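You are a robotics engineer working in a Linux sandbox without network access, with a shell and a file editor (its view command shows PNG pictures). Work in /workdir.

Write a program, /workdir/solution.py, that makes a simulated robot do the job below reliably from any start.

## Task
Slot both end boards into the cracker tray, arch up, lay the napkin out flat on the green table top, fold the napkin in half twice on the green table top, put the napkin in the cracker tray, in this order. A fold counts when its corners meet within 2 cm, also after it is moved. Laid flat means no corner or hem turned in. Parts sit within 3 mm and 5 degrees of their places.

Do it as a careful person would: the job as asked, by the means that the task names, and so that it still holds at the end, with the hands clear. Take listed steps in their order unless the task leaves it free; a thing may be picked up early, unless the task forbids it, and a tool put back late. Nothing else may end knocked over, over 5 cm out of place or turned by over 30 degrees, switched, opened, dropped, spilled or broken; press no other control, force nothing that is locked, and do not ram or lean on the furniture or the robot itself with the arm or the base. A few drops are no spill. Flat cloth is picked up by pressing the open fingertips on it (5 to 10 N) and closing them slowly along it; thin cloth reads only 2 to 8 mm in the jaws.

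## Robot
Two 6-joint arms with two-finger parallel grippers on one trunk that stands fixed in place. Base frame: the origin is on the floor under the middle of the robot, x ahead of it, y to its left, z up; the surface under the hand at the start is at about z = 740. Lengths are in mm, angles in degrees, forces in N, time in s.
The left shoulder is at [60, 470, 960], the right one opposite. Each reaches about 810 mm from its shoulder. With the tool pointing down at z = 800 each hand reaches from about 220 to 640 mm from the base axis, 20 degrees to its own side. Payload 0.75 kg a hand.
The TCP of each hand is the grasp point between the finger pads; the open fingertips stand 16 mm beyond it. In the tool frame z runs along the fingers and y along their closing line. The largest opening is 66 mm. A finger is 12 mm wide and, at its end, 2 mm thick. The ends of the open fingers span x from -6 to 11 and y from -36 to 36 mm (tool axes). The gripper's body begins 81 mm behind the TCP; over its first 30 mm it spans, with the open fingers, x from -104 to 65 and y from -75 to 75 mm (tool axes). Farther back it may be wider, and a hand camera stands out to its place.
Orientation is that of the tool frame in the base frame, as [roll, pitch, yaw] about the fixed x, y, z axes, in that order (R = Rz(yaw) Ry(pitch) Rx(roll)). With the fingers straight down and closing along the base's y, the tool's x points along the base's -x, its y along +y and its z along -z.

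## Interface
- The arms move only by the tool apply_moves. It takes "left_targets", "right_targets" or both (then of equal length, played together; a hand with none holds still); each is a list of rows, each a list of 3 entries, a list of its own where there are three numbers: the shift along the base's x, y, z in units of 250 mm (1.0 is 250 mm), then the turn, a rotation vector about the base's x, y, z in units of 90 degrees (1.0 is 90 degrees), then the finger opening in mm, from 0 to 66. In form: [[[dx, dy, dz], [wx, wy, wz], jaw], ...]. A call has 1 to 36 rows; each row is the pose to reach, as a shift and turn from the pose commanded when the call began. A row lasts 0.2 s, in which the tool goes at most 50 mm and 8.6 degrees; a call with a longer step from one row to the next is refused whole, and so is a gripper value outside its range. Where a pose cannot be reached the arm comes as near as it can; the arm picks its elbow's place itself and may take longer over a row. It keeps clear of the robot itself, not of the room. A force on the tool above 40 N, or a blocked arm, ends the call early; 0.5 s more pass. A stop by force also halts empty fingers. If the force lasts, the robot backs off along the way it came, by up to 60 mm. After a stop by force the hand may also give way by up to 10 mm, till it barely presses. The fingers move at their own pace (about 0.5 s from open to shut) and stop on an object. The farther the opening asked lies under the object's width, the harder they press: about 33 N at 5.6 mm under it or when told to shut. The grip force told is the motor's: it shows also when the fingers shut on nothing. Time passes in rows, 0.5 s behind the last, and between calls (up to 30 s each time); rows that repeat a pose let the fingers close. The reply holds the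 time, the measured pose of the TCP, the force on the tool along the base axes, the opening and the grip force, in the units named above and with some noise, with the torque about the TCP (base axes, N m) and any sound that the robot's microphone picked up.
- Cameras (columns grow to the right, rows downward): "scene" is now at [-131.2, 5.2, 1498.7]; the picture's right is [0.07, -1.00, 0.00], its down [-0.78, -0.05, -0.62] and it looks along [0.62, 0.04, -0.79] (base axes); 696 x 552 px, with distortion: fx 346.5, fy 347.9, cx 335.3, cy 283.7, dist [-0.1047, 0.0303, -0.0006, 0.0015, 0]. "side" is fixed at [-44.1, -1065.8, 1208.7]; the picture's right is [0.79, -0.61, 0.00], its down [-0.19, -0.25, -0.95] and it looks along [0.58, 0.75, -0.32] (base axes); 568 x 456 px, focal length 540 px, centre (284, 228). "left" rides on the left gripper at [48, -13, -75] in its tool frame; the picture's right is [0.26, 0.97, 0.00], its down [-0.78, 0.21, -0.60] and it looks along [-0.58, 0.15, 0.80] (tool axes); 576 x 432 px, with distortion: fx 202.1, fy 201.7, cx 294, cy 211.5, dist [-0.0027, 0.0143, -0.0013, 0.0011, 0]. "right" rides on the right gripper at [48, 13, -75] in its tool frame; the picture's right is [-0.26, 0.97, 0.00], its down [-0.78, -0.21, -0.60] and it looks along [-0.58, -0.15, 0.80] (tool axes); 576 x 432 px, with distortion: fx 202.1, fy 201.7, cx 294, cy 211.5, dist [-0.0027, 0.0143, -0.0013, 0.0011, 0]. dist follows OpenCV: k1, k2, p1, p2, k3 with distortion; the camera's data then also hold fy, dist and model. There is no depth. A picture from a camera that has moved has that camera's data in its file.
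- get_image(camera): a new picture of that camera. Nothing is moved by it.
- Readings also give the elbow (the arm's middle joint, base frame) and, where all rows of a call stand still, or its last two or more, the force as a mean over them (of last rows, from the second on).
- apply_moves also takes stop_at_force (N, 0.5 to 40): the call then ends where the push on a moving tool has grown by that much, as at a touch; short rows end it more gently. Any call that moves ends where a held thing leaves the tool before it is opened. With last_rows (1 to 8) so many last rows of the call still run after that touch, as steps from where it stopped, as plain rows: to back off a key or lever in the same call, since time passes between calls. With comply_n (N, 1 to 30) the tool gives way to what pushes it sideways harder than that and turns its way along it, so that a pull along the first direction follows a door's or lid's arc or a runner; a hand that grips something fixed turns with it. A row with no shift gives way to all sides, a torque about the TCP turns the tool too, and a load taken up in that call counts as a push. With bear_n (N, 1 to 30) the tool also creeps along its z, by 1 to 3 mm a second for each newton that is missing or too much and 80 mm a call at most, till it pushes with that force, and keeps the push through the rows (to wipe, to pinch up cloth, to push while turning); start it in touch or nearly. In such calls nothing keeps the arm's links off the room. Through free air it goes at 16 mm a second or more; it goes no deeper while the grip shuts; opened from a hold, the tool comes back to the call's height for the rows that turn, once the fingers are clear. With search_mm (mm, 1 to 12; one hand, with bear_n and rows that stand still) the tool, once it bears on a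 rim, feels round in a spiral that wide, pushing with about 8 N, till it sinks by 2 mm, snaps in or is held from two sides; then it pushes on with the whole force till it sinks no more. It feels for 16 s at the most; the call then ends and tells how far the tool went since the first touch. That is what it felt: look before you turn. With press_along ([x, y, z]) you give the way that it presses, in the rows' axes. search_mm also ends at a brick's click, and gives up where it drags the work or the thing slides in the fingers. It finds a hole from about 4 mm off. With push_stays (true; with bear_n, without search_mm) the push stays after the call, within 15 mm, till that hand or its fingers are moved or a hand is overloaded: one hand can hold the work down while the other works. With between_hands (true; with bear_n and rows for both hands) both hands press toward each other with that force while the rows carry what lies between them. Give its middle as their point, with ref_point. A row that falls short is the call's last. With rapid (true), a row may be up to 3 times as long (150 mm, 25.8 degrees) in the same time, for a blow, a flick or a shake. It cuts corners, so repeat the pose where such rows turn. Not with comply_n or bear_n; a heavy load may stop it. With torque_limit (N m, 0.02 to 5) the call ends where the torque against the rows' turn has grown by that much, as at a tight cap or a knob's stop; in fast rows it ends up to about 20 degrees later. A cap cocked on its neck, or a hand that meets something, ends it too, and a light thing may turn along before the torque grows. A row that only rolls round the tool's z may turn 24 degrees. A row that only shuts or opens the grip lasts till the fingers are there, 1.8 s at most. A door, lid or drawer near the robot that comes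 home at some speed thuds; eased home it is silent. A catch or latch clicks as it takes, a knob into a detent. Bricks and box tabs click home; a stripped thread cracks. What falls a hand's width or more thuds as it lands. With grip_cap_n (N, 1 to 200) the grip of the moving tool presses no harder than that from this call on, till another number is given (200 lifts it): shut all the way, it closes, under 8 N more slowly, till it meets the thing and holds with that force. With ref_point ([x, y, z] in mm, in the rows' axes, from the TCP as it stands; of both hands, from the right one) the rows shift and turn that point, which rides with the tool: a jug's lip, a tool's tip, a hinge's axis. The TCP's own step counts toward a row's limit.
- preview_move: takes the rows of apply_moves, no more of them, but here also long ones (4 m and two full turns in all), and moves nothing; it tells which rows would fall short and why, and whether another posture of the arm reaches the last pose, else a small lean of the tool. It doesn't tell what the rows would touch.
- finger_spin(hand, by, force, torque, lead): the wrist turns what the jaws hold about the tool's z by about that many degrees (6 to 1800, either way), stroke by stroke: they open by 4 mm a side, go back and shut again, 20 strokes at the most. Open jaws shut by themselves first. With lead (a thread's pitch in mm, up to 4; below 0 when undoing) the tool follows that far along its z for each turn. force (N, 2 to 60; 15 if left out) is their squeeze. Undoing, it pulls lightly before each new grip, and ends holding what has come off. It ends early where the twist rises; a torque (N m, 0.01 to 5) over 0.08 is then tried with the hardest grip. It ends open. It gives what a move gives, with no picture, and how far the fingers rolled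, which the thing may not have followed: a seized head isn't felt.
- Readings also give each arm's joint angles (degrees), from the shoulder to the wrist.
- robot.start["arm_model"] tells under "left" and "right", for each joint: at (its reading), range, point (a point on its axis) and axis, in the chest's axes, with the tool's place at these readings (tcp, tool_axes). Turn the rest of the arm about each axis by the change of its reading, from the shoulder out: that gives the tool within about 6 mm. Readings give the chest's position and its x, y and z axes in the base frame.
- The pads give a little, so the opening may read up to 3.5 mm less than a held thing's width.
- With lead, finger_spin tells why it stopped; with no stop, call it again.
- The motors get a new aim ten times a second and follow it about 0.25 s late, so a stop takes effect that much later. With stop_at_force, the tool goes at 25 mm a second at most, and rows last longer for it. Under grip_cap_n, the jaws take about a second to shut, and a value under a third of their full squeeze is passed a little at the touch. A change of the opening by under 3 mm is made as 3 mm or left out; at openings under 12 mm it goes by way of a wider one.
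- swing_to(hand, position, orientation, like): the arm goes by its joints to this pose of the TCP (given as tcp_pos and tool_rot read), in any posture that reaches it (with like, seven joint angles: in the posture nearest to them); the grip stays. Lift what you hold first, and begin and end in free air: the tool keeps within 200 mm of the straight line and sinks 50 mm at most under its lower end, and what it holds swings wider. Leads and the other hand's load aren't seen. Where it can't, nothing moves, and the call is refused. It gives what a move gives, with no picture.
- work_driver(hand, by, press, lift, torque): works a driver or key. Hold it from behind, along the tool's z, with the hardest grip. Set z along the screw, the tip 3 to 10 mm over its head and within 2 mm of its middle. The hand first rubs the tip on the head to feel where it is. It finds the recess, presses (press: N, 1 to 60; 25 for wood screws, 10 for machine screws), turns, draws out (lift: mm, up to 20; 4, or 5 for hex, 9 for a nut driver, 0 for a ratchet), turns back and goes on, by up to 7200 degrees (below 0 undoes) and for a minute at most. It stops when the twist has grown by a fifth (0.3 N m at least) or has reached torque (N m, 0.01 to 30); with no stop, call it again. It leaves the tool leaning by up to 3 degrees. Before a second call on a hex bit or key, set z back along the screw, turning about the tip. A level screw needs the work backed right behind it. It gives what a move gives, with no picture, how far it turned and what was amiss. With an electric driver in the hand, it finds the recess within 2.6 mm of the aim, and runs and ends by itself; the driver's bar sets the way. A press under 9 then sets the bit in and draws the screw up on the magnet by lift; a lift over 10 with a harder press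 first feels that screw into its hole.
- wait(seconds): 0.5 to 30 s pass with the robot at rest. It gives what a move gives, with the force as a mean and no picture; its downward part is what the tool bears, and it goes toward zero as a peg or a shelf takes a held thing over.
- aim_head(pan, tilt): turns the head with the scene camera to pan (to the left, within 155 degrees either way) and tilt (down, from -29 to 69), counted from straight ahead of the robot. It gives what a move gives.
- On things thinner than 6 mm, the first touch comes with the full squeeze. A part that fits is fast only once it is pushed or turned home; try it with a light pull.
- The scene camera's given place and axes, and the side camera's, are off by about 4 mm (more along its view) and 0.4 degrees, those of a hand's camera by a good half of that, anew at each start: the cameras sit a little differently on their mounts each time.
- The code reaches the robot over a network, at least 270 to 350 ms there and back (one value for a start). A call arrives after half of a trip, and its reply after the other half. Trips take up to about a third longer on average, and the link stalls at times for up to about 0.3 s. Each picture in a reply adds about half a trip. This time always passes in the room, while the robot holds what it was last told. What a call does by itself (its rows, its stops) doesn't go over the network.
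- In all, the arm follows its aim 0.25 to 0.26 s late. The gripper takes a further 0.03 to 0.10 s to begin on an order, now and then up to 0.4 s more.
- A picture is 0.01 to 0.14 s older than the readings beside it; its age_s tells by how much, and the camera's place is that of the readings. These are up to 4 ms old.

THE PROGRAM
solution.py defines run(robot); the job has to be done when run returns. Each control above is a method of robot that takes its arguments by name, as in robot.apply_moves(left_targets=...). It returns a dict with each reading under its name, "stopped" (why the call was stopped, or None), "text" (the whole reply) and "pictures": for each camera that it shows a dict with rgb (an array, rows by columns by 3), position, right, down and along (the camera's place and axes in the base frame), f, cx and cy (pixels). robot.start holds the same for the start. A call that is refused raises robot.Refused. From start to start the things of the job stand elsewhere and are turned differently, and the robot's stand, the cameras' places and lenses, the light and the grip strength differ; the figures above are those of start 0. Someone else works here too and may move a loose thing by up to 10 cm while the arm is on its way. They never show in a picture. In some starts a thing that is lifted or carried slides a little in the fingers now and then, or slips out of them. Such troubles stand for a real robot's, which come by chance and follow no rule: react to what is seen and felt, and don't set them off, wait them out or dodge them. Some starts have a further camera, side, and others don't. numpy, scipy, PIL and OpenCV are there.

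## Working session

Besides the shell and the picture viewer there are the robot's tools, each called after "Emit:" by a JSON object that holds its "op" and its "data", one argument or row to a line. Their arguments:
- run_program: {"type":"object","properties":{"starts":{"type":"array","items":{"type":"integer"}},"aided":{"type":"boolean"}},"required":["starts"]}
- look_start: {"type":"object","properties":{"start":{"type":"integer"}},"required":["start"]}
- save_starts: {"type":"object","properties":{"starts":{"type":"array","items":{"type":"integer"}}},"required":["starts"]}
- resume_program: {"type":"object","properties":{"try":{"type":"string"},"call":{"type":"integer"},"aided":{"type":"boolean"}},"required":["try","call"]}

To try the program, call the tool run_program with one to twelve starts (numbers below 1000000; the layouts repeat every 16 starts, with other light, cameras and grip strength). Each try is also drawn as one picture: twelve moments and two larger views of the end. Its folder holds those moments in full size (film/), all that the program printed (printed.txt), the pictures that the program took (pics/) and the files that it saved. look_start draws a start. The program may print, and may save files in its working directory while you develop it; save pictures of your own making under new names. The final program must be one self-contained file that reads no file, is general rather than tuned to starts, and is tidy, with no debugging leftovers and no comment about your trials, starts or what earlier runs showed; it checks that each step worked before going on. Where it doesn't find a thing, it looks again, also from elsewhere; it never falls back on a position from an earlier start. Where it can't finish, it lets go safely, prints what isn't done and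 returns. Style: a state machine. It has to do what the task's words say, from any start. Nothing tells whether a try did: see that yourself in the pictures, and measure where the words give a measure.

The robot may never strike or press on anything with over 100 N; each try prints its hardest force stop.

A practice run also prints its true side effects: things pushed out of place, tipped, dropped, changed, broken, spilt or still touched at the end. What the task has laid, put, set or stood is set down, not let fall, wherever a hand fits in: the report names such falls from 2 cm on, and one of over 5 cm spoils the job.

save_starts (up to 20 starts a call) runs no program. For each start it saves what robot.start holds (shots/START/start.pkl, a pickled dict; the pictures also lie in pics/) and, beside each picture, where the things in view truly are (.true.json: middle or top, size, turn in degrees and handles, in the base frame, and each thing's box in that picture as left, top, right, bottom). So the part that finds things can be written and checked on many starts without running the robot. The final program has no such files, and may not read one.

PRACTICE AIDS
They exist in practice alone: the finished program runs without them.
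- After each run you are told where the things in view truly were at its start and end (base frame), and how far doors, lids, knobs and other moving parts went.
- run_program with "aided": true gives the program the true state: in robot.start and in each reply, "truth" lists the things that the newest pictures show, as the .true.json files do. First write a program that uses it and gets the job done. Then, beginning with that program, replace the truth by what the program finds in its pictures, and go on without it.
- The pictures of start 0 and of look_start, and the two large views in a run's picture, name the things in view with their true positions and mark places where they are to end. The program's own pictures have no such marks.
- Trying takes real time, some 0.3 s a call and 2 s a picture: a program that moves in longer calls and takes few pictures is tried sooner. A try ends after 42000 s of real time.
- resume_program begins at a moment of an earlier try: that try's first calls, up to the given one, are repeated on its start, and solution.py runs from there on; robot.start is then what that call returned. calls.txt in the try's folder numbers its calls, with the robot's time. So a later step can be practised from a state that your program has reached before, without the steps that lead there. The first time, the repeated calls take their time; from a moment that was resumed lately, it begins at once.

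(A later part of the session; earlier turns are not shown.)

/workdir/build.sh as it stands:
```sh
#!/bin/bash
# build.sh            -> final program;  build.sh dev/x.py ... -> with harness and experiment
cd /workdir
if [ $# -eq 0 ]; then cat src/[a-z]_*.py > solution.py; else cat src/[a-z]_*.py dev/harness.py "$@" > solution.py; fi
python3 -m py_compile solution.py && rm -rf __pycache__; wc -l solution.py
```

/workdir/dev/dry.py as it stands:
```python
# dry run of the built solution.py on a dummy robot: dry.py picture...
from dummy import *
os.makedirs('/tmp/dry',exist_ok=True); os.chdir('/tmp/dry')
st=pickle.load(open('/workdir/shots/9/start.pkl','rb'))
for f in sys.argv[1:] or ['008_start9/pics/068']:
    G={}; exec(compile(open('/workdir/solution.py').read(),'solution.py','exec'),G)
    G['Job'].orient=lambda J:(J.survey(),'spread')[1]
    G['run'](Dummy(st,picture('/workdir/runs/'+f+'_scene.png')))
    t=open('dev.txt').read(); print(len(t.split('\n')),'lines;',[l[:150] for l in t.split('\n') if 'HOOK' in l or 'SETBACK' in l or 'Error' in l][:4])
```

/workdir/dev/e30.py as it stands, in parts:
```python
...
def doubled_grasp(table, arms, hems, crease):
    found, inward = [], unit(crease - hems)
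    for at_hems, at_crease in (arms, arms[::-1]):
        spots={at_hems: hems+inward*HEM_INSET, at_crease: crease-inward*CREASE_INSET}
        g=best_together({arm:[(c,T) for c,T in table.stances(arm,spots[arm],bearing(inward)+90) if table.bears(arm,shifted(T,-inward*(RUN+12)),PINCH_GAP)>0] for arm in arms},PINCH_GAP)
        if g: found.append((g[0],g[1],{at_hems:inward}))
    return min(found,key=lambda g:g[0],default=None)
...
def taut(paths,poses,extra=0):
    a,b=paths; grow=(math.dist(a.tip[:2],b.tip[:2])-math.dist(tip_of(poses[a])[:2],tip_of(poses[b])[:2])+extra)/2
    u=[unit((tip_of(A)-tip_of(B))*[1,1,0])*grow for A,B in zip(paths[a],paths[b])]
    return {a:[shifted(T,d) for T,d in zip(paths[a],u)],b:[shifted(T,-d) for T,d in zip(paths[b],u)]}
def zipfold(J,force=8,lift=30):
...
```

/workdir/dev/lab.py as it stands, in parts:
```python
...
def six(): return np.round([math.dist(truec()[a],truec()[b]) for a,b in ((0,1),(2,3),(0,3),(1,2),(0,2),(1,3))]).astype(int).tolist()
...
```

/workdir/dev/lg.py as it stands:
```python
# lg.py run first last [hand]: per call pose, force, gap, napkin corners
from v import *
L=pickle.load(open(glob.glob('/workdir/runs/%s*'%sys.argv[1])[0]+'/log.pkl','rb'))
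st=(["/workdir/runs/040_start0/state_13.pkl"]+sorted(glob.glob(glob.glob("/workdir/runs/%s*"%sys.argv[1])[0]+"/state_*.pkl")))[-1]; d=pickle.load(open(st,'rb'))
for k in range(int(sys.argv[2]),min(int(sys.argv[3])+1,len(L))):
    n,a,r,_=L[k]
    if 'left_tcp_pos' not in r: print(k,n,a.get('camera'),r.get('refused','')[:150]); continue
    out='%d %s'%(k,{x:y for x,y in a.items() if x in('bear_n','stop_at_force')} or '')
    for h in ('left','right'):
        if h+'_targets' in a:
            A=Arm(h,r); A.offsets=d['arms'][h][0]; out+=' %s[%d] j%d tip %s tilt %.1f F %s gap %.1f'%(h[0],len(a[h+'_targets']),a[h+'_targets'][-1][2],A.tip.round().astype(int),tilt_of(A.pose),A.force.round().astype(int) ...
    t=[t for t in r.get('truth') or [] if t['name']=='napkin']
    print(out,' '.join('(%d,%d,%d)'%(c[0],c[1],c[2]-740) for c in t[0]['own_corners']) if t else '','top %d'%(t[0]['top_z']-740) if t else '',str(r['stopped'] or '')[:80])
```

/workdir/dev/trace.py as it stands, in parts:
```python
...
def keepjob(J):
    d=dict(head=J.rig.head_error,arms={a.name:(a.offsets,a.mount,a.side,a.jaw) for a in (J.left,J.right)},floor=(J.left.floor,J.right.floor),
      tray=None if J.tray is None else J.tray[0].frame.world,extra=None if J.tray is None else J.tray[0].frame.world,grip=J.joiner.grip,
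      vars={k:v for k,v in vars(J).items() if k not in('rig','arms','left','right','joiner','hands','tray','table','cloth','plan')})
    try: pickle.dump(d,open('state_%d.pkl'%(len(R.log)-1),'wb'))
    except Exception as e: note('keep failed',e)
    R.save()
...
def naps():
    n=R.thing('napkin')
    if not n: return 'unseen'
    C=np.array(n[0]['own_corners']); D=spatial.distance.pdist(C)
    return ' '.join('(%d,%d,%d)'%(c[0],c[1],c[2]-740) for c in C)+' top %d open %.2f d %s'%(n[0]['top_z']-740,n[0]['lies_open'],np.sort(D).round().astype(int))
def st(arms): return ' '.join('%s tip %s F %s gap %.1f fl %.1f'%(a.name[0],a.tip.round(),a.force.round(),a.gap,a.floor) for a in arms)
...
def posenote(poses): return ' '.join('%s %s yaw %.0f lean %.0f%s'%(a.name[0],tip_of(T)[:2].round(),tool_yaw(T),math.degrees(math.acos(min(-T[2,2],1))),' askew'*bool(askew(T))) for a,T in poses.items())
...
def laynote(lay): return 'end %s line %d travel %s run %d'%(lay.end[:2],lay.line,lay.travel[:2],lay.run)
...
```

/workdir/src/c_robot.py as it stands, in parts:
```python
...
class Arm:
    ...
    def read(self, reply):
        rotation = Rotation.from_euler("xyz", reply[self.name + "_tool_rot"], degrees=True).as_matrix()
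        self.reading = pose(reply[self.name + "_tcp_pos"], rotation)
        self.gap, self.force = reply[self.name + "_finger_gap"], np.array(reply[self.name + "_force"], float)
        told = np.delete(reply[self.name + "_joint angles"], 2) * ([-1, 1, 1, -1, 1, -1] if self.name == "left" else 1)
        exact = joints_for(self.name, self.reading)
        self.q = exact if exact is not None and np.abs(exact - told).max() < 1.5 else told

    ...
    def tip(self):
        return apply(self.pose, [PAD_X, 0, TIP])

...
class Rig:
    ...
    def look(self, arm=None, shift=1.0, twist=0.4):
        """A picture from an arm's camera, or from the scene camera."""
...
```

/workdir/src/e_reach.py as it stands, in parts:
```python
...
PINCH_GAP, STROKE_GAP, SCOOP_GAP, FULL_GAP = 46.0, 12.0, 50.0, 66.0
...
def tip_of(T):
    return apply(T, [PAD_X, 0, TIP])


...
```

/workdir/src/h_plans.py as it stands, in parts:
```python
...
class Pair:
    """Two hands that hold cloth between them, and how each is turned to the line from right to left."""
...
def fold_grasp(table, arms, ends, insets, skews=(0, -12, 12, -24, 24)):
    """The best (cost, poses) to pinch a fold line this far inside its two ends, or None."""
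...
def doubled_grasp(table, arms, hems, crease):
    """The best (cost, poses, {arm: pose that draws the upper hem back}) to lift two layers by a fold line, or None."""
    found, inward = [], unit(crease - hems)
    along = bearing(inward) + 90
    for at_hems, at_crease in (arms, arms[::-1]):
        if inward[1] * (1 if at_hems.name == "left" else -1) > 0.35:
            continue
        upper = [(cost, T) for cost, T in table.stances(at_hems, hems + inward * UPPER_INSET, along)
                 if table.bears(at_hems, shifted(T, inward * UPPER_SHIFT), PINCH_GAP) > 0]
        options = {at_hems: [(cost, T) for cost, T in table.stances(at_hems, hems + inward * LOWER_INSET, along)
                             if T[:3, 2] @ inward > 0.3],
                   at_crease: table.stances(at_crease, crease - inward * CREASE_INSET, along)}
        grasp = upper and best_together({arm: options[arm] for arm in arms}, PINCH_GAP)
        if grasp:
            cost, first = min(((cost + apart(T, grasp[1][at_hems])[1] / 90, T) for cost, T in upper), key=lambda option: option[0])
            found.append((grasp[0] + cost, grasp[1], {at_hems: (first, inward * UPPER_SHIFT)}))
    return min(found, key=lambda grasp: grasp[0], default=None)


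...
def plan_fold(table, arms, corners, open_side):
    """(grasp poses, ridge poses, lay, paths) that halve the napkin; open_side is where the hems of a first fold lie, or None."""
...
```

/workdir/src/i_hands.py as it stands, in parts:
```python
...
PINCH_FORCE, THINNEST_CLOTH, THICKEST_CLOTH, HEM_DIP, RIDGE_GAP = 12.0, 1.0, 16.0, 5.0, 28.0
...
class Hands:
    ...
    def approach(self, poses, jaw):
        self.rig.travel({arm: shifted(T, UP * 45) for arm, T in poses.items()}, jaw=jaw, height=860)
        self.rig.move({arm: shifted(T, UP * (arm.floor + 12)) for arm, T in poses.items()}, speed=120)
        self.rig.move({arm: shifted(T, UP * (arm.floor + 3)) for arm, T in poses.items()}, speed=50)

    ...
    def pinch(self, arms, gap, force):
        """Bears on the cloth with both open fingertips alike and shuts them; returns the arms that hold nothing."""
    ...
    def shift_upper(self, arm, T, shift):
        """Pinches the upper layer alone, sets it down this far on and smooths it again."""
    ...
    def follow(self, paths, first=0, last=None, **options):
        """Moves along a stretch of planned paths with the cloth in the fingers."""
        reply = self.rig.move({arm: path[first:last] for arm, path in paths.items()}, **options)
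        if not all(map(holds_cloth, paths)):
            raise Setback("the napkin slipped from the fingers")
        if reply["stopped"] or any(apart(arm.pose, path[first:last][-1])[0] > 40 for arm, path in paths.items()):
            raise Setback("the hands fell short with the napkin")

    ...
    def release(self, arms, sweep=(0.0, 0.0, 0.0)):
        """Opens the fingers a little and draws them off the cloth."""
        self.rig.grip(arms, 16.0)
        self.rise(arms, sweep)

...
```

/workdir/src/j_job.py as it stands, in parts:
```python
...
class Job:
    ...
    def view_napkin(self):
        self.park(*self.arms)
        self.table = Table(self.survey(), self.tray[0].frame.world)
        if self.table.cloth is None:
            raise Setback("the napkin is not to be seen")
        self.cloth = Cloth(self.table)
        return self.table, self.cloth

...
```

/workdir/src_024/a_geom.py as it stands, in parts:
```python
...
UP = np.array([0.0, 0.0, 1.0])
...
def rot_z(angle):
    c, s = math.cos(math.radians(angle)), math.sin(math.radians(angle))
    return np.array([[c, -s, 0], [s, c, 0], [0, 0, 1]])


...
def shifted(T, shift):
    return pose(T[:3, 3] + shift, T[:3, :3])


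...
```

```bash
cd /workdir; cat src/j_job.py; cat dev/e27.py | head -30
```

```text
# ---------------------------------------------------------------- the job

class Job:
    """The state machine: each state is a method that returns the name of the next."""

    def __init__(self, robot):
        self.rig = Rig(robot)
        self.arms = self.left, self.right = self.rig.left, self.rig.right
        self.joiner, self.hands = Joiner(self.rig, self.right), Hands(self.rig)
        self.tray, self.seated, self.racked = None, [], [-1, 1]
        self.table, self.cloth, self.home, self.goal = None, None, None, None
        self.leading, self.pulled, self.open_sides = np.zeros(3), [], []
        self.slot, self.rack_moved, self.setbacks = None, pose(), {}

    def run(self):
        state = "orient"
        while state != "done":
            try:
                state = getattr(self, state)()
            except Setback as setback:
                print(f"{state}: {setback}")
                self.setbacks[state] = self.setbacks.get(state, 0) + 1
                if self.setbacks[state] > 4:
                    break

    def park(self, *arms):
        """Takes the hands up and aside, out of the scene camera's view of the table."""
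        goals = {arm: tool_pose([270, 480 if arm is self.left else -520, 1080], 180) for arm in arms}
        goals = {arm: T for arm, T in goals.items() if apart(arm.pose, T)[0] > 30}
        if goals:
            self.rig.travel(goals)

    def survey(self):
        """A picture of the table, with the tray's place brought up to date."""
        shot = self.rig.look()
        if self.tray is not None:
            tray = tray_bodies(self.tray[0].frame.world, self.seated)
            if best_fit([shot], [tray], outline=(5, 3), edge=(2, 1.5))[1] > 0.55:
                self.tray = tray
                return shot
        T = find_tray(shot, self.seated)
        if T is None:
            raise Setback("the tray is not to be seen")
        self.tray = tray_bodies(T, self.seated)
        return shot

    def orient(self):
        """Finds the tray, and calibrates both arms and all cameras on it."""
        rig, left, right = self.rig, self.left, self.right
        self.park(left, right)
        rig.call("aim_head", pan=0.0, tilt=52.0)
        self.survey()
        tray = self.tray[0].frame.world
        middle, views = tray[:3, 3] + UP * 20, []
        for group in ([(right, middle + [-80, -40, 350], 180, 8), (left, [380, 330, 1000], 90, 52)],
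                      [(right, middle + [-60, 230, 260], 90, 48)],
                      [(right, middle + [40, -120, 280], 90, 0), (left, [450, 150, 1000], 45, 50)],
                      [(right, middle + [-100, -200, 300], 230, 45), (left, [330, 20, 1000], 100, 45)]):
            rig.travel({arm: arm.nearest(viewing_pose(middle, np.array(eye), yaw, slant)) for arm, eye, yaw, slant in group})
            for arm, *_ in group:
                shot = rig.look(arm, 15, 5)
                mount = measure_mount(shot, arm)
                if fit([shot], [Body(TRAY, Frame(tray))], outline=(40, 30, 20, 10, 5)).min() > 0.5:
                    views.append((arm, arm.q.copy(), shot, mount))
        self.park(left, right)
        self.tray = tray_bodies(calibrate(rig, rig.look(), views, tray), ())
        return "fetch_board"

    def fetch_board(self):
        """Takes the nearest board out of the rack."""
        self.park(self.right)
        shot = self.survey()
        rack = find_rack(shot, self.racked, self.tray)
        if rack is None:
            raise Setback("the rack is not to be seen")
        self.slot = self.free_slots(rack[0].frame.world)[0]
        rack = self.joiner.take(rack, *plan_fetch(self.right, rack, self.tray, self.slot), self.tray)
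        table = Table(shot, self.tray[0].frame.world)
        move, T = plan_pull(self.right, rack, self.joiner.grip, self.tray, table, self.rack_moved)
        if not np.allclose(move, pose()):
            self.joiner.pull(T)
            self.rack_moved = self.rack_moved @ move
        self.racked = self.racked[1:]
        self.joiner.lift()
        return "seat_board"

    def free_slots(self, rack):
        """The empty slots, the one farther from the rack first."""
        tray = self.tray[0].frame.world
        return sorted({-1, 1} - set(self.seated), key=lambda side: -apart(tray @ slot_pose(side), rack)[0])

    def seat_board(self):
        """Slots the board in the hand into the tray."""
        if self.setbacks.get("seat_board"):
            self.survey()
        ways = ways_to_seat(self.right, self.right.pose, self.joiner.grip, self.tray, self.slot)
        if not ways:
            raise Setback("the slot is out of reach")
        tray = self.joiner.seat(self.tray, ways[0][1], self.seated)
        self.seated.append(self.slot)
        self.tray = tray_bodies(tray[0].frame.world, self.seated)
        return "fetch_board" if self.racked else "spread"

    def view_napkin(self):
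        self.park(*self.arms)
        self.table = Table(self.survey(), self.tray[0].frame.world)
        if self.table.cloth is None:
            raise Setback("the napkin is not to be seen")
        self.cloth = Cloth(self.table)
        return self.table, self.cloth

    def spread(self):
        """Looks at the napkin and decides how to get it flat."""
        table, cloth = self.view_napkin()
        self.home, self.open_sides = free_middle(table), []
        if cloth.flaws(table.near) < 1 + 0.15 * len(self.pulled):
            return "fold"
        if cloth.nearly_open and len(self.pulled) < 3:
            return "smooth"
        self.goal = self.home
        return "drag" if np.linalg.norm(cloth.middle - self.home) > 130 else "hang"

    def drag(self):
        """Slides the napkin over the table by its foremost part, which also loosens a heap."""
        strokes = plan_drag(self.table, self.cloth, self.arms, self.goal)
        if strokes is None:
            raise Setback("the napkin is out of reach")
        self.hands.draw(strokes)
        self.leading = np.zeros(3)
        return "spread"

    def hang(self):
        """Lifts the napkin by the ends of its most hem-like edge, stretches it and lays it out."""
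        margin = CORNER_INSET + 5 * self.setbacks.get("hang", 0) % 15
        plan = plan_hang(self.table, self.cloth, self.arms, self.home, self.leading, margin)
        if plan is None:
            self.goal = self.home + [0, 220, 0]
            return "drag"
        poses, way = plan
        self.hands.take(poses)
        paths = plan_lift(self.table, self.pair(), self.home)
        if paths is None:
            raise Setback("the napkin cannot be lifted")
        self.hands.follow(paths, speed=130, hold=2)
        self.hands.stretch(self.left, self.right)
        lay, paths = plan_opening(self.table, self.pair(), self.home, way)
        self.hands.lay_out(paths, lay.travel)
        self.leading, self.pulled = lay.travel, []
        return "spread"

    def smooth(self):
        """Pulls the hem straight that needs it most, with the fingertips on its two corners."""
        plan = plan_smoothing(self.table, self.cloth, self.arms, self.pulled)
        if plan is None:
            return "hang"
        self.hands.draw(plan[0])
        self.pulled.append(plan[1])
        return "spread"

    def set_down(self):
        """Lays what the hands still hold of the napkin on the free middle of the table."""
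        holding = [arm for arm in self.arms if holds_cloth(arm)]
        if holding and max(arm.tip[2] for arm in holding) > TABLE_Z + 70:
            self.park(*(arm for arm in self.arms if arm not in holding))
            middle, paths = np.mean([arm.tip for arm in holding], axis=0), None
            for reach in (1.0, 0.5, 0.0):
                first, last = self.home + [90 * reach, 0, middle[2] - TABLE_Z], self.home + [-110 * reach, 0, 10]
                paths = paths or self.table.carry({arm: arm.pose for arm in holding}, [
                    {arm: (arm.tip + first + part * (last - first) - middle, tool_yaw(arm.pose), DOWN) for arm in holding}
                    for part in (0.0, 0.5, 1.0)])
            self.rig.move(paths or {arm: arm.nearest(shifted(arm.pose, UP * (TABLE_Z + 70 - middle[2]))) for arm in holding},
                          speed=110)
        low = [arm for arm in self.arms if arm in holding or arm.tip[2] < TABLE_Z + 30]
        if low:
            self.hands.release(low)
        return "spread"

    def pair(self):
        return Pair({arm: arm.pose for arm in self.arms})

    def fold(self):
        """Pinches the napkin's middle line at both ends, lifts it and lays the doubled cloth down."""
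        open_side = self.open_sides[0] if self.open_sides else None
        poses, ridges, lay, paths = plan_fold(self.table, self.arms, self.cloth.corners, open_side)
        for arm, (T, shift) in ridges.items():
            self.hands.shift_upper(arm, T, shift)
        self.hands.take(poses)
        self.hands.lay_fold(paths, lay.travel)
        self.open_sides = [rot_z(lay.line - Pair(poses).line) @ side for side in self.open_sides] + [-lay.travel]
        return "check_fold"

    def check_fold(self):
        self.view_napkin()
        return "fold" if len(self.open_sides) < 2 else "stow"

    def stow(self):
        """Carries the folded napkin by the corner where its four corners lie, and lays it in the tray."""
        cloth = self.cloth
        k = np.argmax(cloth.corners @ sum(self.open_sides))
        T, lay, paths = plan_stowing(self.table, self.right, cloth.corners[k],
                                     unit(cloth.corners[k - 2] - cloth.corners[k]), self.tray[0].frame.world)
        self.hands.take({self.right: T})
        self.hands.lay_out(paths, lay.travel)
        return "inspect"

    def inspect(self):
        self.park(*self.arms)
        self.survey()
        return "done"


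def run(robot):
    Job(robot).run()
def doubled_grasp(table, arms, hems, crease):
    g=fold_grasp(table,arms,np.array([hems,crease]),(HEM_INSET,CREASE_INSET),(0,))
    return g and (g[0],g[1],{min(arms,key=lambda a:math.dist(tip_of(g[1][a]),hems)):unit(crease-hems)})
ZIP=(0,38,76,112)
def taut(paths,poses,extra=0):
    a,b=paths; grow=(math.dist(a.tip[:2],b.tip[:2])-math.dist(tip_of(poses[a])[:2],tip_of(poses[b])[:2])+extra)/2
    u=[unit((tip_of(A)-tip_of(B))*[1,1,0])*grow for A,B in zip(paths[a],paths[b])]
    return {a:[shifted(T,d) for T,d in zip(paths[a],u)],b:[shifted(T,-d) for T,d in zip(paths[b],u)]}
def zipfold(J,force=8,lift=30):
    H=J.hands; poses,ridges,lay,paths=plan_fold(J.table,J.arms,J.cloth.corners,J.open_sides[0]); (m,inward),=ridges.items()
    c=[a for a in J.arms if a is not m][0]; print(posenote(poses))
    for k,z in enumerate(ZIP):
        T=shifted(poses[c],-inward*z)
        if k==0: H.approach({c:T},PINCH_GAP)
        else:
            J.rig.move({c:shifted(c.pose,UP*7)},jaw=PINCH_GAP,speed=50,hold=2); J.rig.move({c:shifted(T,UP*(c.floor+5))},speed=70)
        before=six()[:4]; H.pinch([c],PINCH_GAP,force); print('zip',z,before,six()[:4],c.gap,c.tip.round())
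    J.rig.move({c:shifted(c.pose,UP*7)},jaw=24,speed=50,hold=2); H.rise([c]); print('free',six()[:4],naps()[:66])
    H.approach(poses,PINCH_GAP); J.rig.look(m); J.rig.look(c); H.pinch(poses,PINCH_GAP,force); print('took',six()[:4],[a.gap for a in poses]); J.rig.look(m)
    a,b=paths; paths=taut(paths,poses); print('span',round(math.dist(a.tip[:2],b.tip[:2])))
    H.follow({a:[shifted(a.pose,UP*18)] for a in poses},speed=80); print('up',[a.tip.round() for a in poses])
    H.follow(paths, 0, -4, speed=130, hold=3); print('air',naps()[:66],[a.gap for a in paths],round(math.dist(a.tip,b.tip))); J.rig.look(); J.rig.look(m)
    H.follow(paths, -4, None, speed=110); print('laid',six(),round(math.dist(a.tip,b.tip))); J.rig.look(m); J.edge=[a.tip,b.tip]; H.release(paths,14*lay.travel)
    J.open_sides = [rot_z(lay.line - Pair(poses).line) @ side for side in J.open_sides] + [-lay.travel]
    J.view_napkin(); print('end',six(),naps()[:80]); keepjob(J)
EDGE_GAP=36
def edge_stances(table,arm,point,inward,want=25):
    found=[]
    for lean,side in itertools.product(range(10,45,5),(90,-90)):
        T=touch_pose(np.array([point[0],point[1],TABLE_Z]),bearing(inward)+side,lean,bearing(inward),EDGE_GAP); slack=table.bears(arm,T,EDGE_GAP)
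```

```bash
cd /workdir/dev; python3 - <<'E'
import cv2,numpy as np
R='/workdir/runs/046_start0/pics/'
ims=[cv2.imread(R+f) for f in ('110_right.png','112_right.png','115_right.png','117_right.png')]
cv2.imwrite('/workdir/v/a.png',np.vstack([np.hstack(ims[:2]),np.hstack(ims[2:])]))
E
```

```text
(no output)
```

View /workdir/v/a.png

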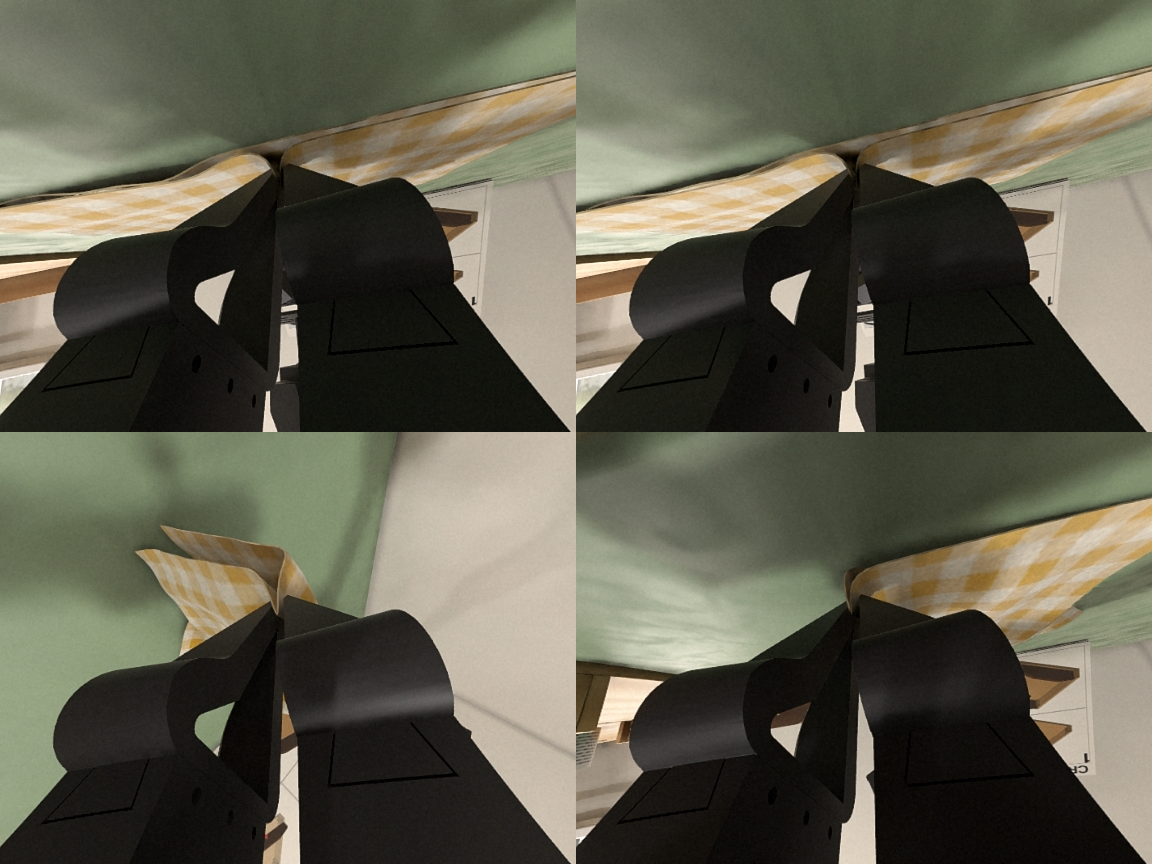

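```bash
cd /workdir
python3 - <<'E'
s=open('dev/e30.py').read()
a=s.index('def taut'); b=s.index('def zipfold'); c=s.index('EDGE_GAP=36')
new=s[a:b]+'''def zipfold(J):
    H=J.hands
    poses,ridges,lay,paths=plan_fold(J.table,J.arms,J.cloth.corners,J.open_sides[0]); (m,(T,shift)),=ridges.items()
    print(posenote(poses),laynote(lay)); H.shift_upper(m,T,shift); print('shifted',six()[:4])
    H.approach(poses,PINCH_GAP); J.rig.look(m); H.pinch(poses,PINCH_GAP,PINCH_FORCE); print('took',six()[:4],st(poses)); J.rig.look(m)
    a,b=paths; paths=taut(paths,poses,4); print('span',round(math.dist(a.tip[:2],b.tip[:2])))
    H.follow({a:[shifted(a.pose,UP*18)] for a in poses},speed=80); print('up',[a.tip.round() for a in poses],[a.gap for a in poses]); J.rig.look(m)
    H.follow(paths, 0, -4, speed=130, hold=3); print('air',naps()[:66],[a.gap for a in paths],round(math.dist(a.tip,b.tip))); J.rig.look(); J.rig.look(m)
    H.follow(paths, -4, None, speed=110); print('laid',six(),round(math.dist(a.tip,b.tip))); J.rig.look(m); J.edge=[a.tip,b.tip]; H.release(paths,14*lay.travel)
    J.open_sides = [rot_z(lay.line - Pair(poses).line) @ side for side in J.open_sides] + [-lay.travel]
    J.view_napkin(); print('end',six(),naps()[:80]); keepjob(J)
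'''+s[c:]
open('dev/e31.py','w').write(new)
E
./build.sh dev/trace.py dev/lab.py dev/e31.py; cd dev; python3 dry.py 040_start0/pics/097; rm -rf /tmp/tick_*
```

```text
2424 solution.py
l [488.  38.] yaw 179 lean 15 r [333.  39.] yaw 179 lean 25 end [390. -34.] line 0 travel [-0. -1.] run 250
shifted [348, 347, 6, 6]
took [348, 347, 6, 6] l tip [488.  38. 746.] F [0. 0. 0.] gap 2.0 fl 4.0 r tip [333.  40. 749.] F [0. 0. 0.] gap 2.0 fl 6.7
span 155
up [array([483.,  40., 752.]), array([330.,  37., 759.])] [2, 2]
air unseen [2, 2] 159
laid [348, 347, 6, 6, 350, 344] 160
end [348, 347, 6, 6, 350, 344] unseen
r [390. -38.] yaw 179 lean 25 askew end [ 408.8 -422.6] line 171 travel [-0.1 -1. ] run 172
grip 2 [348, 347, 6, 6, 350, 344]
hang [348, 347, 6, 6, 350, 344] unseen 2
tray [348, 347, 6, 6, 350, 344] unseen
calls 44 sim 78 real 5
19 lines; []
```

```bash
cd /workdir; sed -i 's/if T\[:3, 2\] @ inward > 0.3\]/if T[:3, 2] @ inward > 0.55]/' src/h_plans.py; ./build.sh dev/trace.py dev/lab.py dev/e31.py; cd dev; python3 dry.py 040_start0/pics/097 | head -3; rm -rf /tmp/tick_*
```

```text
2424 solution.py
l [488.  38.] yaw 179 lean 20 r [333.  39.] yaw 179 lean 35 end [390. -34.] line 0 travel [-0. -1.] run 250
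shifted [348, 347, 6, 6]
took [348, 347, 6, 6] l tip [488.  38. 746.] F [0. 0. 0.] gap 2.0 fl 3.8 r tip [333.  39. 750.] F [0. 0. 0.] gap 2.0 fl 7.0
```

Emit:
{"op": "resume_program", "data": {
  "try": "040_start0",
  "call": 72,
  "aided": true
}}

```text
start 0: the program ran to its end; ended at 244 s after 18 calls; force stops 0; side effects: party napkin is still touched; picture: runs/047_start0/film.png
truly, at the start (base frame, mm): cracker tray middle [418.0, -350.0, 761.0], turned -8.0 degrees; end board middle [612.0, -293.0, 775.0], turned -100.0 degrees; end board middle [655.0, -301.0, 775.0], turned -100.0 degrees; napkin middle [425.0, 376.0, 759.0], its own corners [[376.0, 390.0, 740.0], [350.0, 308.0, 741.0], [526.0, 376.0, 741.0], [437.0, 501.0, 741.0]], 28% lying open; green table top top [595.0, 40.0, 740.0], turned -90.0 degrees; cracker tray top [418.0, -350.0, 748.0], turned -8.0 degrees; pineapple pulp bundle middle [365.0, -740.0, 763.0], turned -90.0 degrees; small saucer middle [365.0, -740.0, 748.0], turned -90.0 degrees; juice glass middle [345.0, -855.0, 765.0], turned -90.0 degrees; wooden piston middle [400.0, -635.0, 763.0], turned -90.0 degrees; perforated sleeve middle [535.0, -665.0, 775.0], turned -90.0 degrees; juice pan middle [519.0, -815.0, 753.0], turned -90.0 degrees; press frame middle [472.0, -1040.0, 858.0], turned -90.0 degrees
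truly, at the end (base frame, mm): cracker tray middle [418.0, -350.0, 761.0], turned -8.0 degrees; end board middle [612.0, -293.0, 775.0], turned -100.0 degrees; end board middle [655.0, -301.0, 775.0], turned -100.0 degrees; napkin middle [423.0, 29.0, 746.0], its own corners [[349.0, 181.0, 742.0], [330.0, -110.0, 744.0], [330.0, -118.0, 741.0], [346.0, 184.0, 741.0]], 45% lying open; green table top top [595.0, 40.0, 740.0], turned -90.0 degrees; cracker tray top [418.0, -350.0, 748.0], turned -8.0 degrees; leaflet middle [762.0, 117.0, 873.0], turned -90.0 degrees; board rack middle [634.0, -297.0, 749.0], turned -100.0 degrees
l [488.  38.] yaw 179 lean 20 r [333.  39.] yaw 179 lean 35 end [390. -34.] line 0 travel [-0. -1.] run 250
shifted [295, 300, 2, 8]
took [303, 312, 3, 9] l tip [495.  28. 744.] F [-2.  3. 14.] gap 8.4 fl 1.9 r tip [333.  43. 745.] F [ -6. -11.  13.] gap 0.0 fl 1.6
span 163
 "solution.py", line 1861, in follow
    raise Setback("the napkin slipped from the fingers")
<run_path>.Setback: the napkin slipped from the fingers

calls 18 sim 243 real 291
```

```bash
cd /workdir/dev; python3 lg.py 047_start0 2 19; python3 - <<'E'
import cv2,numpy as np,glob
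fs=sorted(glob.glob('/workdir/runs/047_start0/pics/*_right.png'))
ims=[cv2.imread(f) for f in fs[-2:]]
cv2.imwrite('/workdir/v/a.png',np.hstack(ims))
E
```

```text
2  r[23] j46 tip [346  40 789] tilt 0.4 F [1 2 2] gap 46.0 (326,212,2) (325,-136,2) (327,-137,1) (328,210,1) top 10 
3  r[2] j46 tip [347  38 754] tilt -0.2 F [-3 -7  2] gap 46.0 (326,212,2) (325,-136,2) (327,-137,1) (328,210,1) top 10 
4  r[1] j46 tip [346  39 747] tilt 0.2 F [1 1 2] gap 46.0 (326,212,2) (325,-136,2) (327,-137,1) (328,210,1) top 10 
5 {'bear_n': 12.0} r[3] j46 tip [347  41 745] tilt 0.3 F [-4 -9 15] gap 46.2 (326,212,2) (324,-135,2) (326,-136,1) (328,210,1) top 10 
6 {'bear_n': 12.0} r[4] j0 tip [350  46 745] tilt 0.8 F [-2 -7 12] gap 2.5 (311,198,2) (301,-100,2) (301,-106,1) (313,198,1) top 20 
7  r[2] j0 tip [345  38 763] tilt 0.8 F [ 3  9 -2] gap 2.3 (300,188,2) (300,-104,2) (301,-109,1) (303,188,1) top 37 
8  r[5] j0 tip [370  38 750] tilt 1.0 F [-4 -7  2] gap 2.3 (309,180,2) (306,-98,4) (306,-106,1) (310,179,1) top 26 
9 {'bear_n': 5} r[3] j46 tip [371  39 746] tilt 1.2 F [-4 -6  2] gap 46.0 (315,186,2) (311,-107,5) (312,-114,1) (316,185,1) top 23 
10  r[4] j46 tip [371  33 806] tilt -0.0 F [ 0 -1 -2] gap 46.2 (315,187,2) (311,-108,5) (312,-115,1) (316,185,1) top 23 
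11  l[24] j46 tip [491  40 790] tilt 0.0 F [1 0 2] gap 45.6 r[24] j46 tip [332  41 785] tilt 0.1 F [0 0 1] gap 46.2 (315,187,2) (311,-108,5) (312,-115,1) (316,185,1) top 23 
12  l[2] j46 tip [490  38 754] tilt -0.1 F [-5  7  1] gap 45.6 r[2] j46 tip [332  39 760] tilt 0.3 F [-1  0  2] gap 46.2 (315,187,2) (311,-108,5) (312,-115,1) (316,185,1) top 23 
13  l[2] j46 tip [488  37 745] tilt 0.1 F [-5  7  3] gap 45.6 r[2] j46 tip [333  40 750] tilt -0.2 F [-1 -7  2] gap 46.2 (315,187,2) (311,-108,5) (312,-115,1) (316,185,1) top 23 
14 get_image right 
15 {'bear_n': 12.0} l[3] j46 tip [492  33 744] tilt -0.5 F [-6  6 10] gap 45.8 r[3] j46 tip [333  42 745] tilt 0.0 F [ -6 -12  13] gap 46.5 (321,189,1) (311,-108,5) (312,-115,1) (321,187,1) top 23 
16 {'bear_n': 12.0} l[4] j0 tip [495  28 744] tilt -0.6 F [-2  3 14] gap 8.4 r[4] j0 tip [333  43 745] tilt -0.0 F [ -6 -11  13] gap 0.0 (347,189,2) (323,-113,4) (323,-121,1) (344,190,1) top 30 
17 get_image right 
18  l[3] j0 tip [496  24 768] tilt -2.0 F [ 4 -6 -3] gap 1.7 r[3] j0 tip [331  43 759] tilt 0.6 F [ 2  8 -4] gap 0.0 (349,181,2) (330,-110,4) (330,-118,1) (346,184,1) top 44 
```

View /workdir/v/a.png

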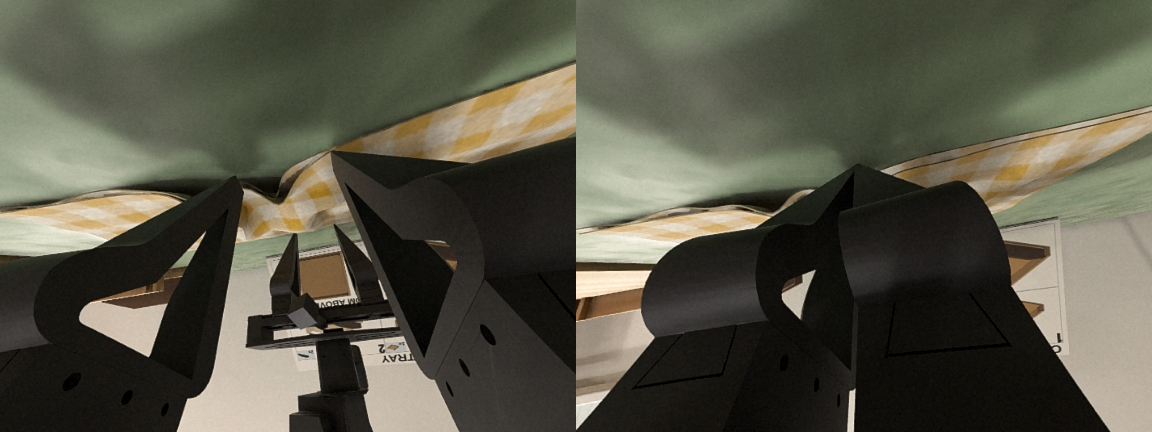

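```bash
cd /workdir/dev; cat t41.py; python3 t41.py
```

```text
from v import *
for d in sorted(glob.glob('/workdir/runs/0[234][0-9]_start*')):
    n=int(os.path.basename(d)[:3])
    if n<26 or not os.path.exists(d+'/log.pkl'): continue
    L=pickle.load(open(d+'/log.pkl','rb')); sts=sorted(glob.glob(d+'/state_*.pkl'))
    D=pickle.load(open(sts[-1] if sts else '/workdir/runs/026_start0/state_75.pkl','rb'))
    prev=None
    for k,(nm,a,r,_) in enumerate(L):
        t=[t for t in r.get('truth') or [] if t['name']=='napkin']
        if not t or 'left_tcp_pos' not in r: continue
        C=np.array(t[0]['own_corners'],float)
        if prev and 'bear_n' in a:
            C0,r0=prev; dd=np.sort(spatial.distance.pdist(C0))
            if dd[1]<30 and dd[2]>250:
                pairs=[(0,1),(3,2)] if math.dist(C0[0],C0[1])>200 else [(0,3),(1,2)]
                pairs.sort(key=lambda p:-C0[list(p),2].sum())
                for h in('left','right'):
                    if h+'_targets' in a and r0[h+'_finger_gap']-r[h+'_finger_gap']>9:
                        A=Arm(h,r); A.offsets=D['arms'][h][0]; B=Arm(h,r0); B.offsets=A.offsets
                        p=pairs[0]; u=unit(C0[p[1]]-C0[p[0]]); ins=abs(np.cross(u,B.tip-C0[p[0]])[2])
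                        if ins>70: continue
                        con=[math.dist(C0[i][:2],C0[j][:2])-math.dist(C[i][:2],C[j][:2]) for i,j in pairs]
                        print(os.path.basename(d),k,h[0],'F',a['bear_n'],'Fz %d'%A.force[2],'gap %d->%d'%(r0[h+'_finger_gap'],r[h+'_finger_gap']),'jaws',[int(x[2]) for x in a[h+'_targets']][2:],'lean %d tilt %.1f'%(math.degrees(math.acos(-A.pose[2,2])),tilt_of(A.pose)),'inset %d along %.2f'%(ins,abs(A.pose[:3,1]@u)),'T %d B %d'%tuple(con),'off',(C0[pairs[0][0]]-C0[pairs[1][0]])[:2].round(),(C0[pairs[0][1]]-C0[pairs[1][1]])[:2].round())
        prev=C,r
026_start0 80 l F 12.0 Fz 12 gap 45->1 jaws [46, 0] lean 11 tilt -0.3 inset 1 along 1.00 T 42 B 13 off [ 6. -2.] [ 2. -2.]
026_start11 119 l F 12.0 Fz 13 gap 46->1 jaws [46, 0] lean 6 tilt -0.0 inset 6 along 1.00 T 40 B 17 off [7. 2.] [ 1. -3.]
026_start13 142 l F 12.0 Fz 12 gap 46->2 jaws [46, 0] lean 5 tilt -0.6 inset 11 along 1.00 T 42 B 26 off [2. 3.] [-2.  0.]
026_start2 181 l F 12.0 Fz 12 gap 46->2 jaws [46, 0] lean 6 tilt -0.8 inset 3 along 1.00 T 36 B 19 off [ 0. -6.] [ 21. -14.]
026_start3 124 l F 12.0 Fz 13 gap 46->2 jaws [46, 0] lean 0 tilt -0.3 inset 4 along 1.00 T 56 B 18 off [ 9. -7.] [ -4. -13.]
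026_start4 82 l F 12.0 Fz 12 gap 46->2 jaws [46, 0] lean 1 tilt -0.6 inset 5 along 1.00 T 40 B 19 off [ 7. -7.] [-3. -3.]
026_start5 104 l F 12.0 Fz 12 gap 46->8 jaws [46, 0] lean 11 tilt -0.4 inset 3 along 1.00 T 38 B 31 off [ 6. -4.] [5. 4.]
026_start8 148 l F 12.0 Fz 12 gap 46->1 jaws [46, 0] lean 11 tilt -0.8 inset 4 along 1.00 T 39 B 7 off [2. 5.] [5. 3.]
027_start0 6 l F 12 Fz 13 gap 65->3 jaws [66, 0] lean 11 tilt -0.6 inset 12 along 1.00 T 81 B 48 off [ 6. -2.] [ 2. -2.]
027_start0 15 l F 4 Fz 6 gap 65->7 jaws [66, 0] lean 15 tilt -0.3 inset 14 along 1.00 T 56 B 61 off [ 15. -11.] [ 7. -3.]
028_start0 6 l F 25 Fz 26 gap 65->3 jaws [66, 0] lean 12 tilt -2.4 inset 11 along 1.00 T 82 B 48 off [ 7. -2.] [ 2. -1.]
028_start0 16 l F 7 Fz 9 gap 65->3 jaws [66, 61, 56, 51, 47, 42, 37, 33, 28, 23, 18, 14, 9, 4, 0] lean 20 tilt 0.3 inset 18 along 1.00 T 56 B 39 off [17. -9.] [17. 19.]
029_start0 6 l F 4 Fz 5 gap 65->11 jaws [66, 0] lean 10 tilt -0.2 inset 1 along 1.00 T 50 B 42 off [ 6. -2.] [ 2. -2.]
030_start0 6 l F 4 Fz 5 gap 65->11 jaws [66, 61, 56, 51, 47, 42, 37, 33, 28, 23, 18, 14, 9, 4, 0] lean 10 tilt -0.6 inset 1 along 1.00 T 49 B 43 off [ 7. -2.] [ 2. -2.]
031_start0 6 l F 12 Fz 13 gap 65->6 jaws [66, 61, 56, 51, 47, 42, 37, 33, 28, 23, 18, 14, 9, 4, 0] lean 11 tilt -0.8 inset 0 along 1.00 T 68 B 42 off [ 7. -2.] [ 2. -2.]
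032_start0 7 l F 4 Fz 4 gap 65->37 jaws [66, 40] lean 10 tilt -0.0 inset 11 along 1.00 T 29 B 28 off [ 6. -2.] [ 2. -1.]
032_start0 9 l F 4 Fz 5 gap 37->18 jaws [] lean 10 tilt 0.1 inset 24 along 1.00 T 26 B 21 off [ 7. -3.] [ 2. -2.]
032_start0 11 l F 4 Fz 6 gap 18->3 jaws [] lean 10 tilt -0.0 inset 30 along 1.00 T 8 B 0 off [ 8. -7.] [ 2. -1.]
033_start0 6 l F 4 Fz 5 gap 65->21 jaws [66, 22] lean 10 tilt 0.0 inset 1 along 1.00 T 48 B 38 off [ 6. -1.] [ 2. -2.]
033_start0 7 l F 4 Fz 6 gap 21->10 jaws [] lean 10 tilt -0.1 inset 6 along 1.00 T 7 B 0 off [ 6. -7.] [-1.  1.]
034_start0 6 l F 4 Fz 6 gap 65->20 jaws [66, 22] lean 10 tilt -0.2 inset 1 along 1.00 T 43 B 41 off [ 6. -2.] [ 2. -2.]
035_start0 11 l F 5 Fz 7 gap 29->2 jaws [] lean 38 tilt -38.8 inset 31 along 0.76 T 4 B 16 off [7. 3.] [ 2. -1.]
036_start0 7 l F 5 Fz 10 gap 46->9 jaws [] lean 3 tilt -3.9 inset 39 along 1.00 T 32 B 20 off [ 6. -2.] [ 2. -2.]
037_start0 6 l F 8 Fz 3 gap 41->1 jaws [42, 42, 0, 0] lean 3 tilt -3.3 inset 4 along 0.02 T 20 B 9 off [ 7. -2.] [ 2. -2.]
038_start0 7 l F 8 Fz 3 gap 33->1 jaws [34, 34, 0, 0] lean 7 tilt -3.2 inset 2 along 0.03 T 25 B 2 off [ 7. -2.] [ 2. -2.]
039_start0 6 l F 4 Fz 7 gap 65->22 jaws [66, 24] lean 11 tilt -2.1 inset 0 along 1.00 T 34 B 31 off [ 6. -2.] [ 2. -2.]
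039_start0 7 l F 4 Fz 3 gap 22->11 jaws [] lean 11 tilt -2.0 inset 0 along 0.99 T 11 B 10 off [ 6. -3.] [1. 0.]
040_start0 18 r F 4 Fz 6 gap 65->27 jaws [66, 28] lean 15 tilt -0.0 inset 21 along 1.00 T 55 B 15 off [-2.  2.] [-2.  1.]
041_start0 6 r F 12.0 Fz 14 gap 46->7 jaws [46, 0] lean 16 tilt 0.7 inset 21 along 1.00 T 46 B 42 off [-2.  2.] [-1.  2.]
041_start0 18 r F 12.0 Fz 1 gap 46->1 jaws [46, 0] lean 25 tilt 0.0 inset 17 along 1.00 T 2 B 6 off [0. 1.] [-1.  5.]
042_start0 14 l F 8 Fz 8 gap 45->2 jaws [46, 0] lean 16 tilt -0.2 inset 63 along 1.00 T 36 B 24 off [ 3. -2.] [-1.  1.]
042_start0 18 l F 8 Fz 9 gap 46->2 jaws [46, 0] lean 15 tilt 0.5 inset 38 along 1.00 T 33 B 18 off [ 0. -7.] [-1.  1.]
042_start0 27 r F 8 Fz 11 gap 46->2 jaws [46, 0] lean 31 tilt 2.1 inset 1 along 1.00 T 36 B 32 off [ -7. -12.] [0. 6.]
043_start0 6 r F 10 Fz 10 gap 65->39 jaws [66, 40] lean 30 tilt 0.0 inset 18 along 1.00 T 25 B 22 off [-2.  2.] [-1.  2.]
043_start0 8 r F 4 Fz 7 gap 39->2 jaws [40, 0] lean 30 tilt -0.2 inset 13 along 1.00 T 37 B 18 off [2. 0.] [-4.  4.]
044_start0 8 r F 5 Fz 1 gap 46->0 jaws [46, 46, 0, 0, 0, 0, 0] lean 39 tilt 1.2 inset 10 along 1.00 T 6 B 7 off [1. 0.] [-1.  2.]
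046_start0 9 r F 5 Fz 8 gap 46->1 jaws [46, 46, 0, 0, 0, 0, 0] lean 45 tilt 0.5 inset 2 along 1.00 T 35 B 20 off [1. 0.] [-1.  0.]
047_start0 6 r F 12.0 Fz 12 gap 46->2 jaws [46, 0] lean 16 tilt 0.8 inset 21 along 1.00 T 48 B 41 off [-2.  2.] [-2.  1.]
047_start0 16 r F 12.0 Fz 13 gap 46->0 jaws [46, 0] lean 36 tilt -0.0 inset 16 along 1.00 T -5 B -9 off [0. 2.] [-1.  7.]
```

```bash
cd /workdir
python3 - <<'E'
s=open('dev/e31.py').read()
s='''def doubled_grasp(table, arms, hems, crease):
    g=fold_grasp(table,arms,np.array([hems,crease]),(19,14),(0,))
    return g and (g[0],g[1],{min(arms,key=lambda a:math.dist(tip_of(g[1][a]),hems)):(0,0)})
'''+s.replace("H.shift_upper(m,T,shift); print('shifted',six()[:4])","")
open('dev/e32.py','w').write(s)
E
./build.sh dev/trace.py dev/lab.py dev/e32.py; cd dev; python3 dry.py 040_start0/pics/097 | head -3; rm -rf /tmp/tick_*
```

```text
2427 solution.py
l [490.  38.] yaw 179 lean 10 r [346.  39.] yaw -1 lean 25 end [390. -34.] line 0 travel [-0. -1.] run 250
took [348, 347, 6, 6] l tip [490.  38. 745.] F [0. 0. 0.] gap 2.0 fl 3.9 r tip [346.  40. 748.] F [0. 0. 0.] gap 2.0 fl 4.9
span 144
```

Emit:
{"op": "resume_program", "data": {
  "try": "040_start0",
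  "call": 72,
  "aided": true
}}

```text
start 0: the program ran to its end; ended at 250 s after 19 calls; force stops 0; side effects: none; picture: runs/048_start0/film.png
truly, at the start (base frame, mm): cracker tray middle [418.0, -350.0, 761.0], turned -8.0 degrees; end board middle [612.0, -293.0, 775.0], turned -100.0 degrees; end board middle [655.0, -301.0, 775.0], turned -100.0 degrees; napkin middle [425.0, 376.0, 759.0], its own corners [[376.0, 390.0, 740.0], [350.0, 308.0, 741.0], [526.0, 376.0, 741.0], [437.0, 501.0, 741.0]], 28% lying open; green table top top [595.0, 40.0, 740.0], turned -90.0 degrees; cracker tray top [418.0, -350.0, 748.0], turned -8.0 degrees; pineapple pulp bundle middle [365.0, -740.0, 763.0], turned -90.0 degrees; small saucer middle [365.0, -740.0, 748.0], turned -90.0 degrees; juice glass middle [345.0, -855.0, 765.0], turned -90.0 degrees; wooden piston middle [400.0, -635.0, 763.0], turned -90.0 degrees; perforated sleeve middle [535.0, -665.0, 775.0], turned -90.0 degrees; juice pan middle [519.0, -815.0, 753.0], turned -90.0 degrees; press frame middle [472.0, -1040.0, 858.0], turned -90.0 degrees
truly, at the end (base frame, mm): cracker tray middle [418.0, -350.0, 761.0], turned -8.0 degrees; end board middle [612.0, -293.0, 775.0], turned -100.0 degrees; end board middle [655.0, -301.0, 775.0], turned -100.0 degrees; napkin middle [398.0, 36.0, 750.0], its own corners [[302.0, 117.0, 741.0], [314.0, 72.0, 741.0], [412.0, 65.0, 740.0], [395.0, 151.0, 741.0]], 29% lying open; green table top top [595.0, 40.0, 740.0], turned -90.0 degrees; cracker tray top [418.0, -350.0, 748.0], turned -8.0 degrees; wooden piston middle [400.0, -635.0, 763.0], turned -90.0 degrees; pineapple pulp bundle middle [365.0, -740.0, 763.0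], turned -90.0 degrees; small saucer middle [365.0, -740.0, 748.0], turned -90.0 degrees; perforated sleeve middle [535.0, -665.0, 775.0], turned -90.0 degrees
l [490.  38.] yaw 179 lean 10 r [346.  39.] yaw -1 lean 25 end [390. -34.] line 0 travel [-0. -1.] run 250
took [304, 329, 6, 22] l tip [496.  29. 743.] F [-3.  4. 13.] gap 2.7 fl 1.5 r tip [351.  48. 747.] F [-2. -5. 13.] gap 2.3 fl 4.0
span 147
up [array([495.,  30., 758.]), array([349.,  47., 757.])] [2.7, 2.1]
air (296,232,18) (308,200,11) (399,106,1) (408,176,1) top 182 open 0.1 [2.7, 2.1] 147
laid [44, 89, 97, 95, 118, 111] 146
end [47, 88, 99, 98, 122, 113] (302,117,1) (314,72,1) (412,65,0) (395,151,1) top 34 open 0.29 d [ 47  88  98  9
calls 19 sim 249 real 351
```

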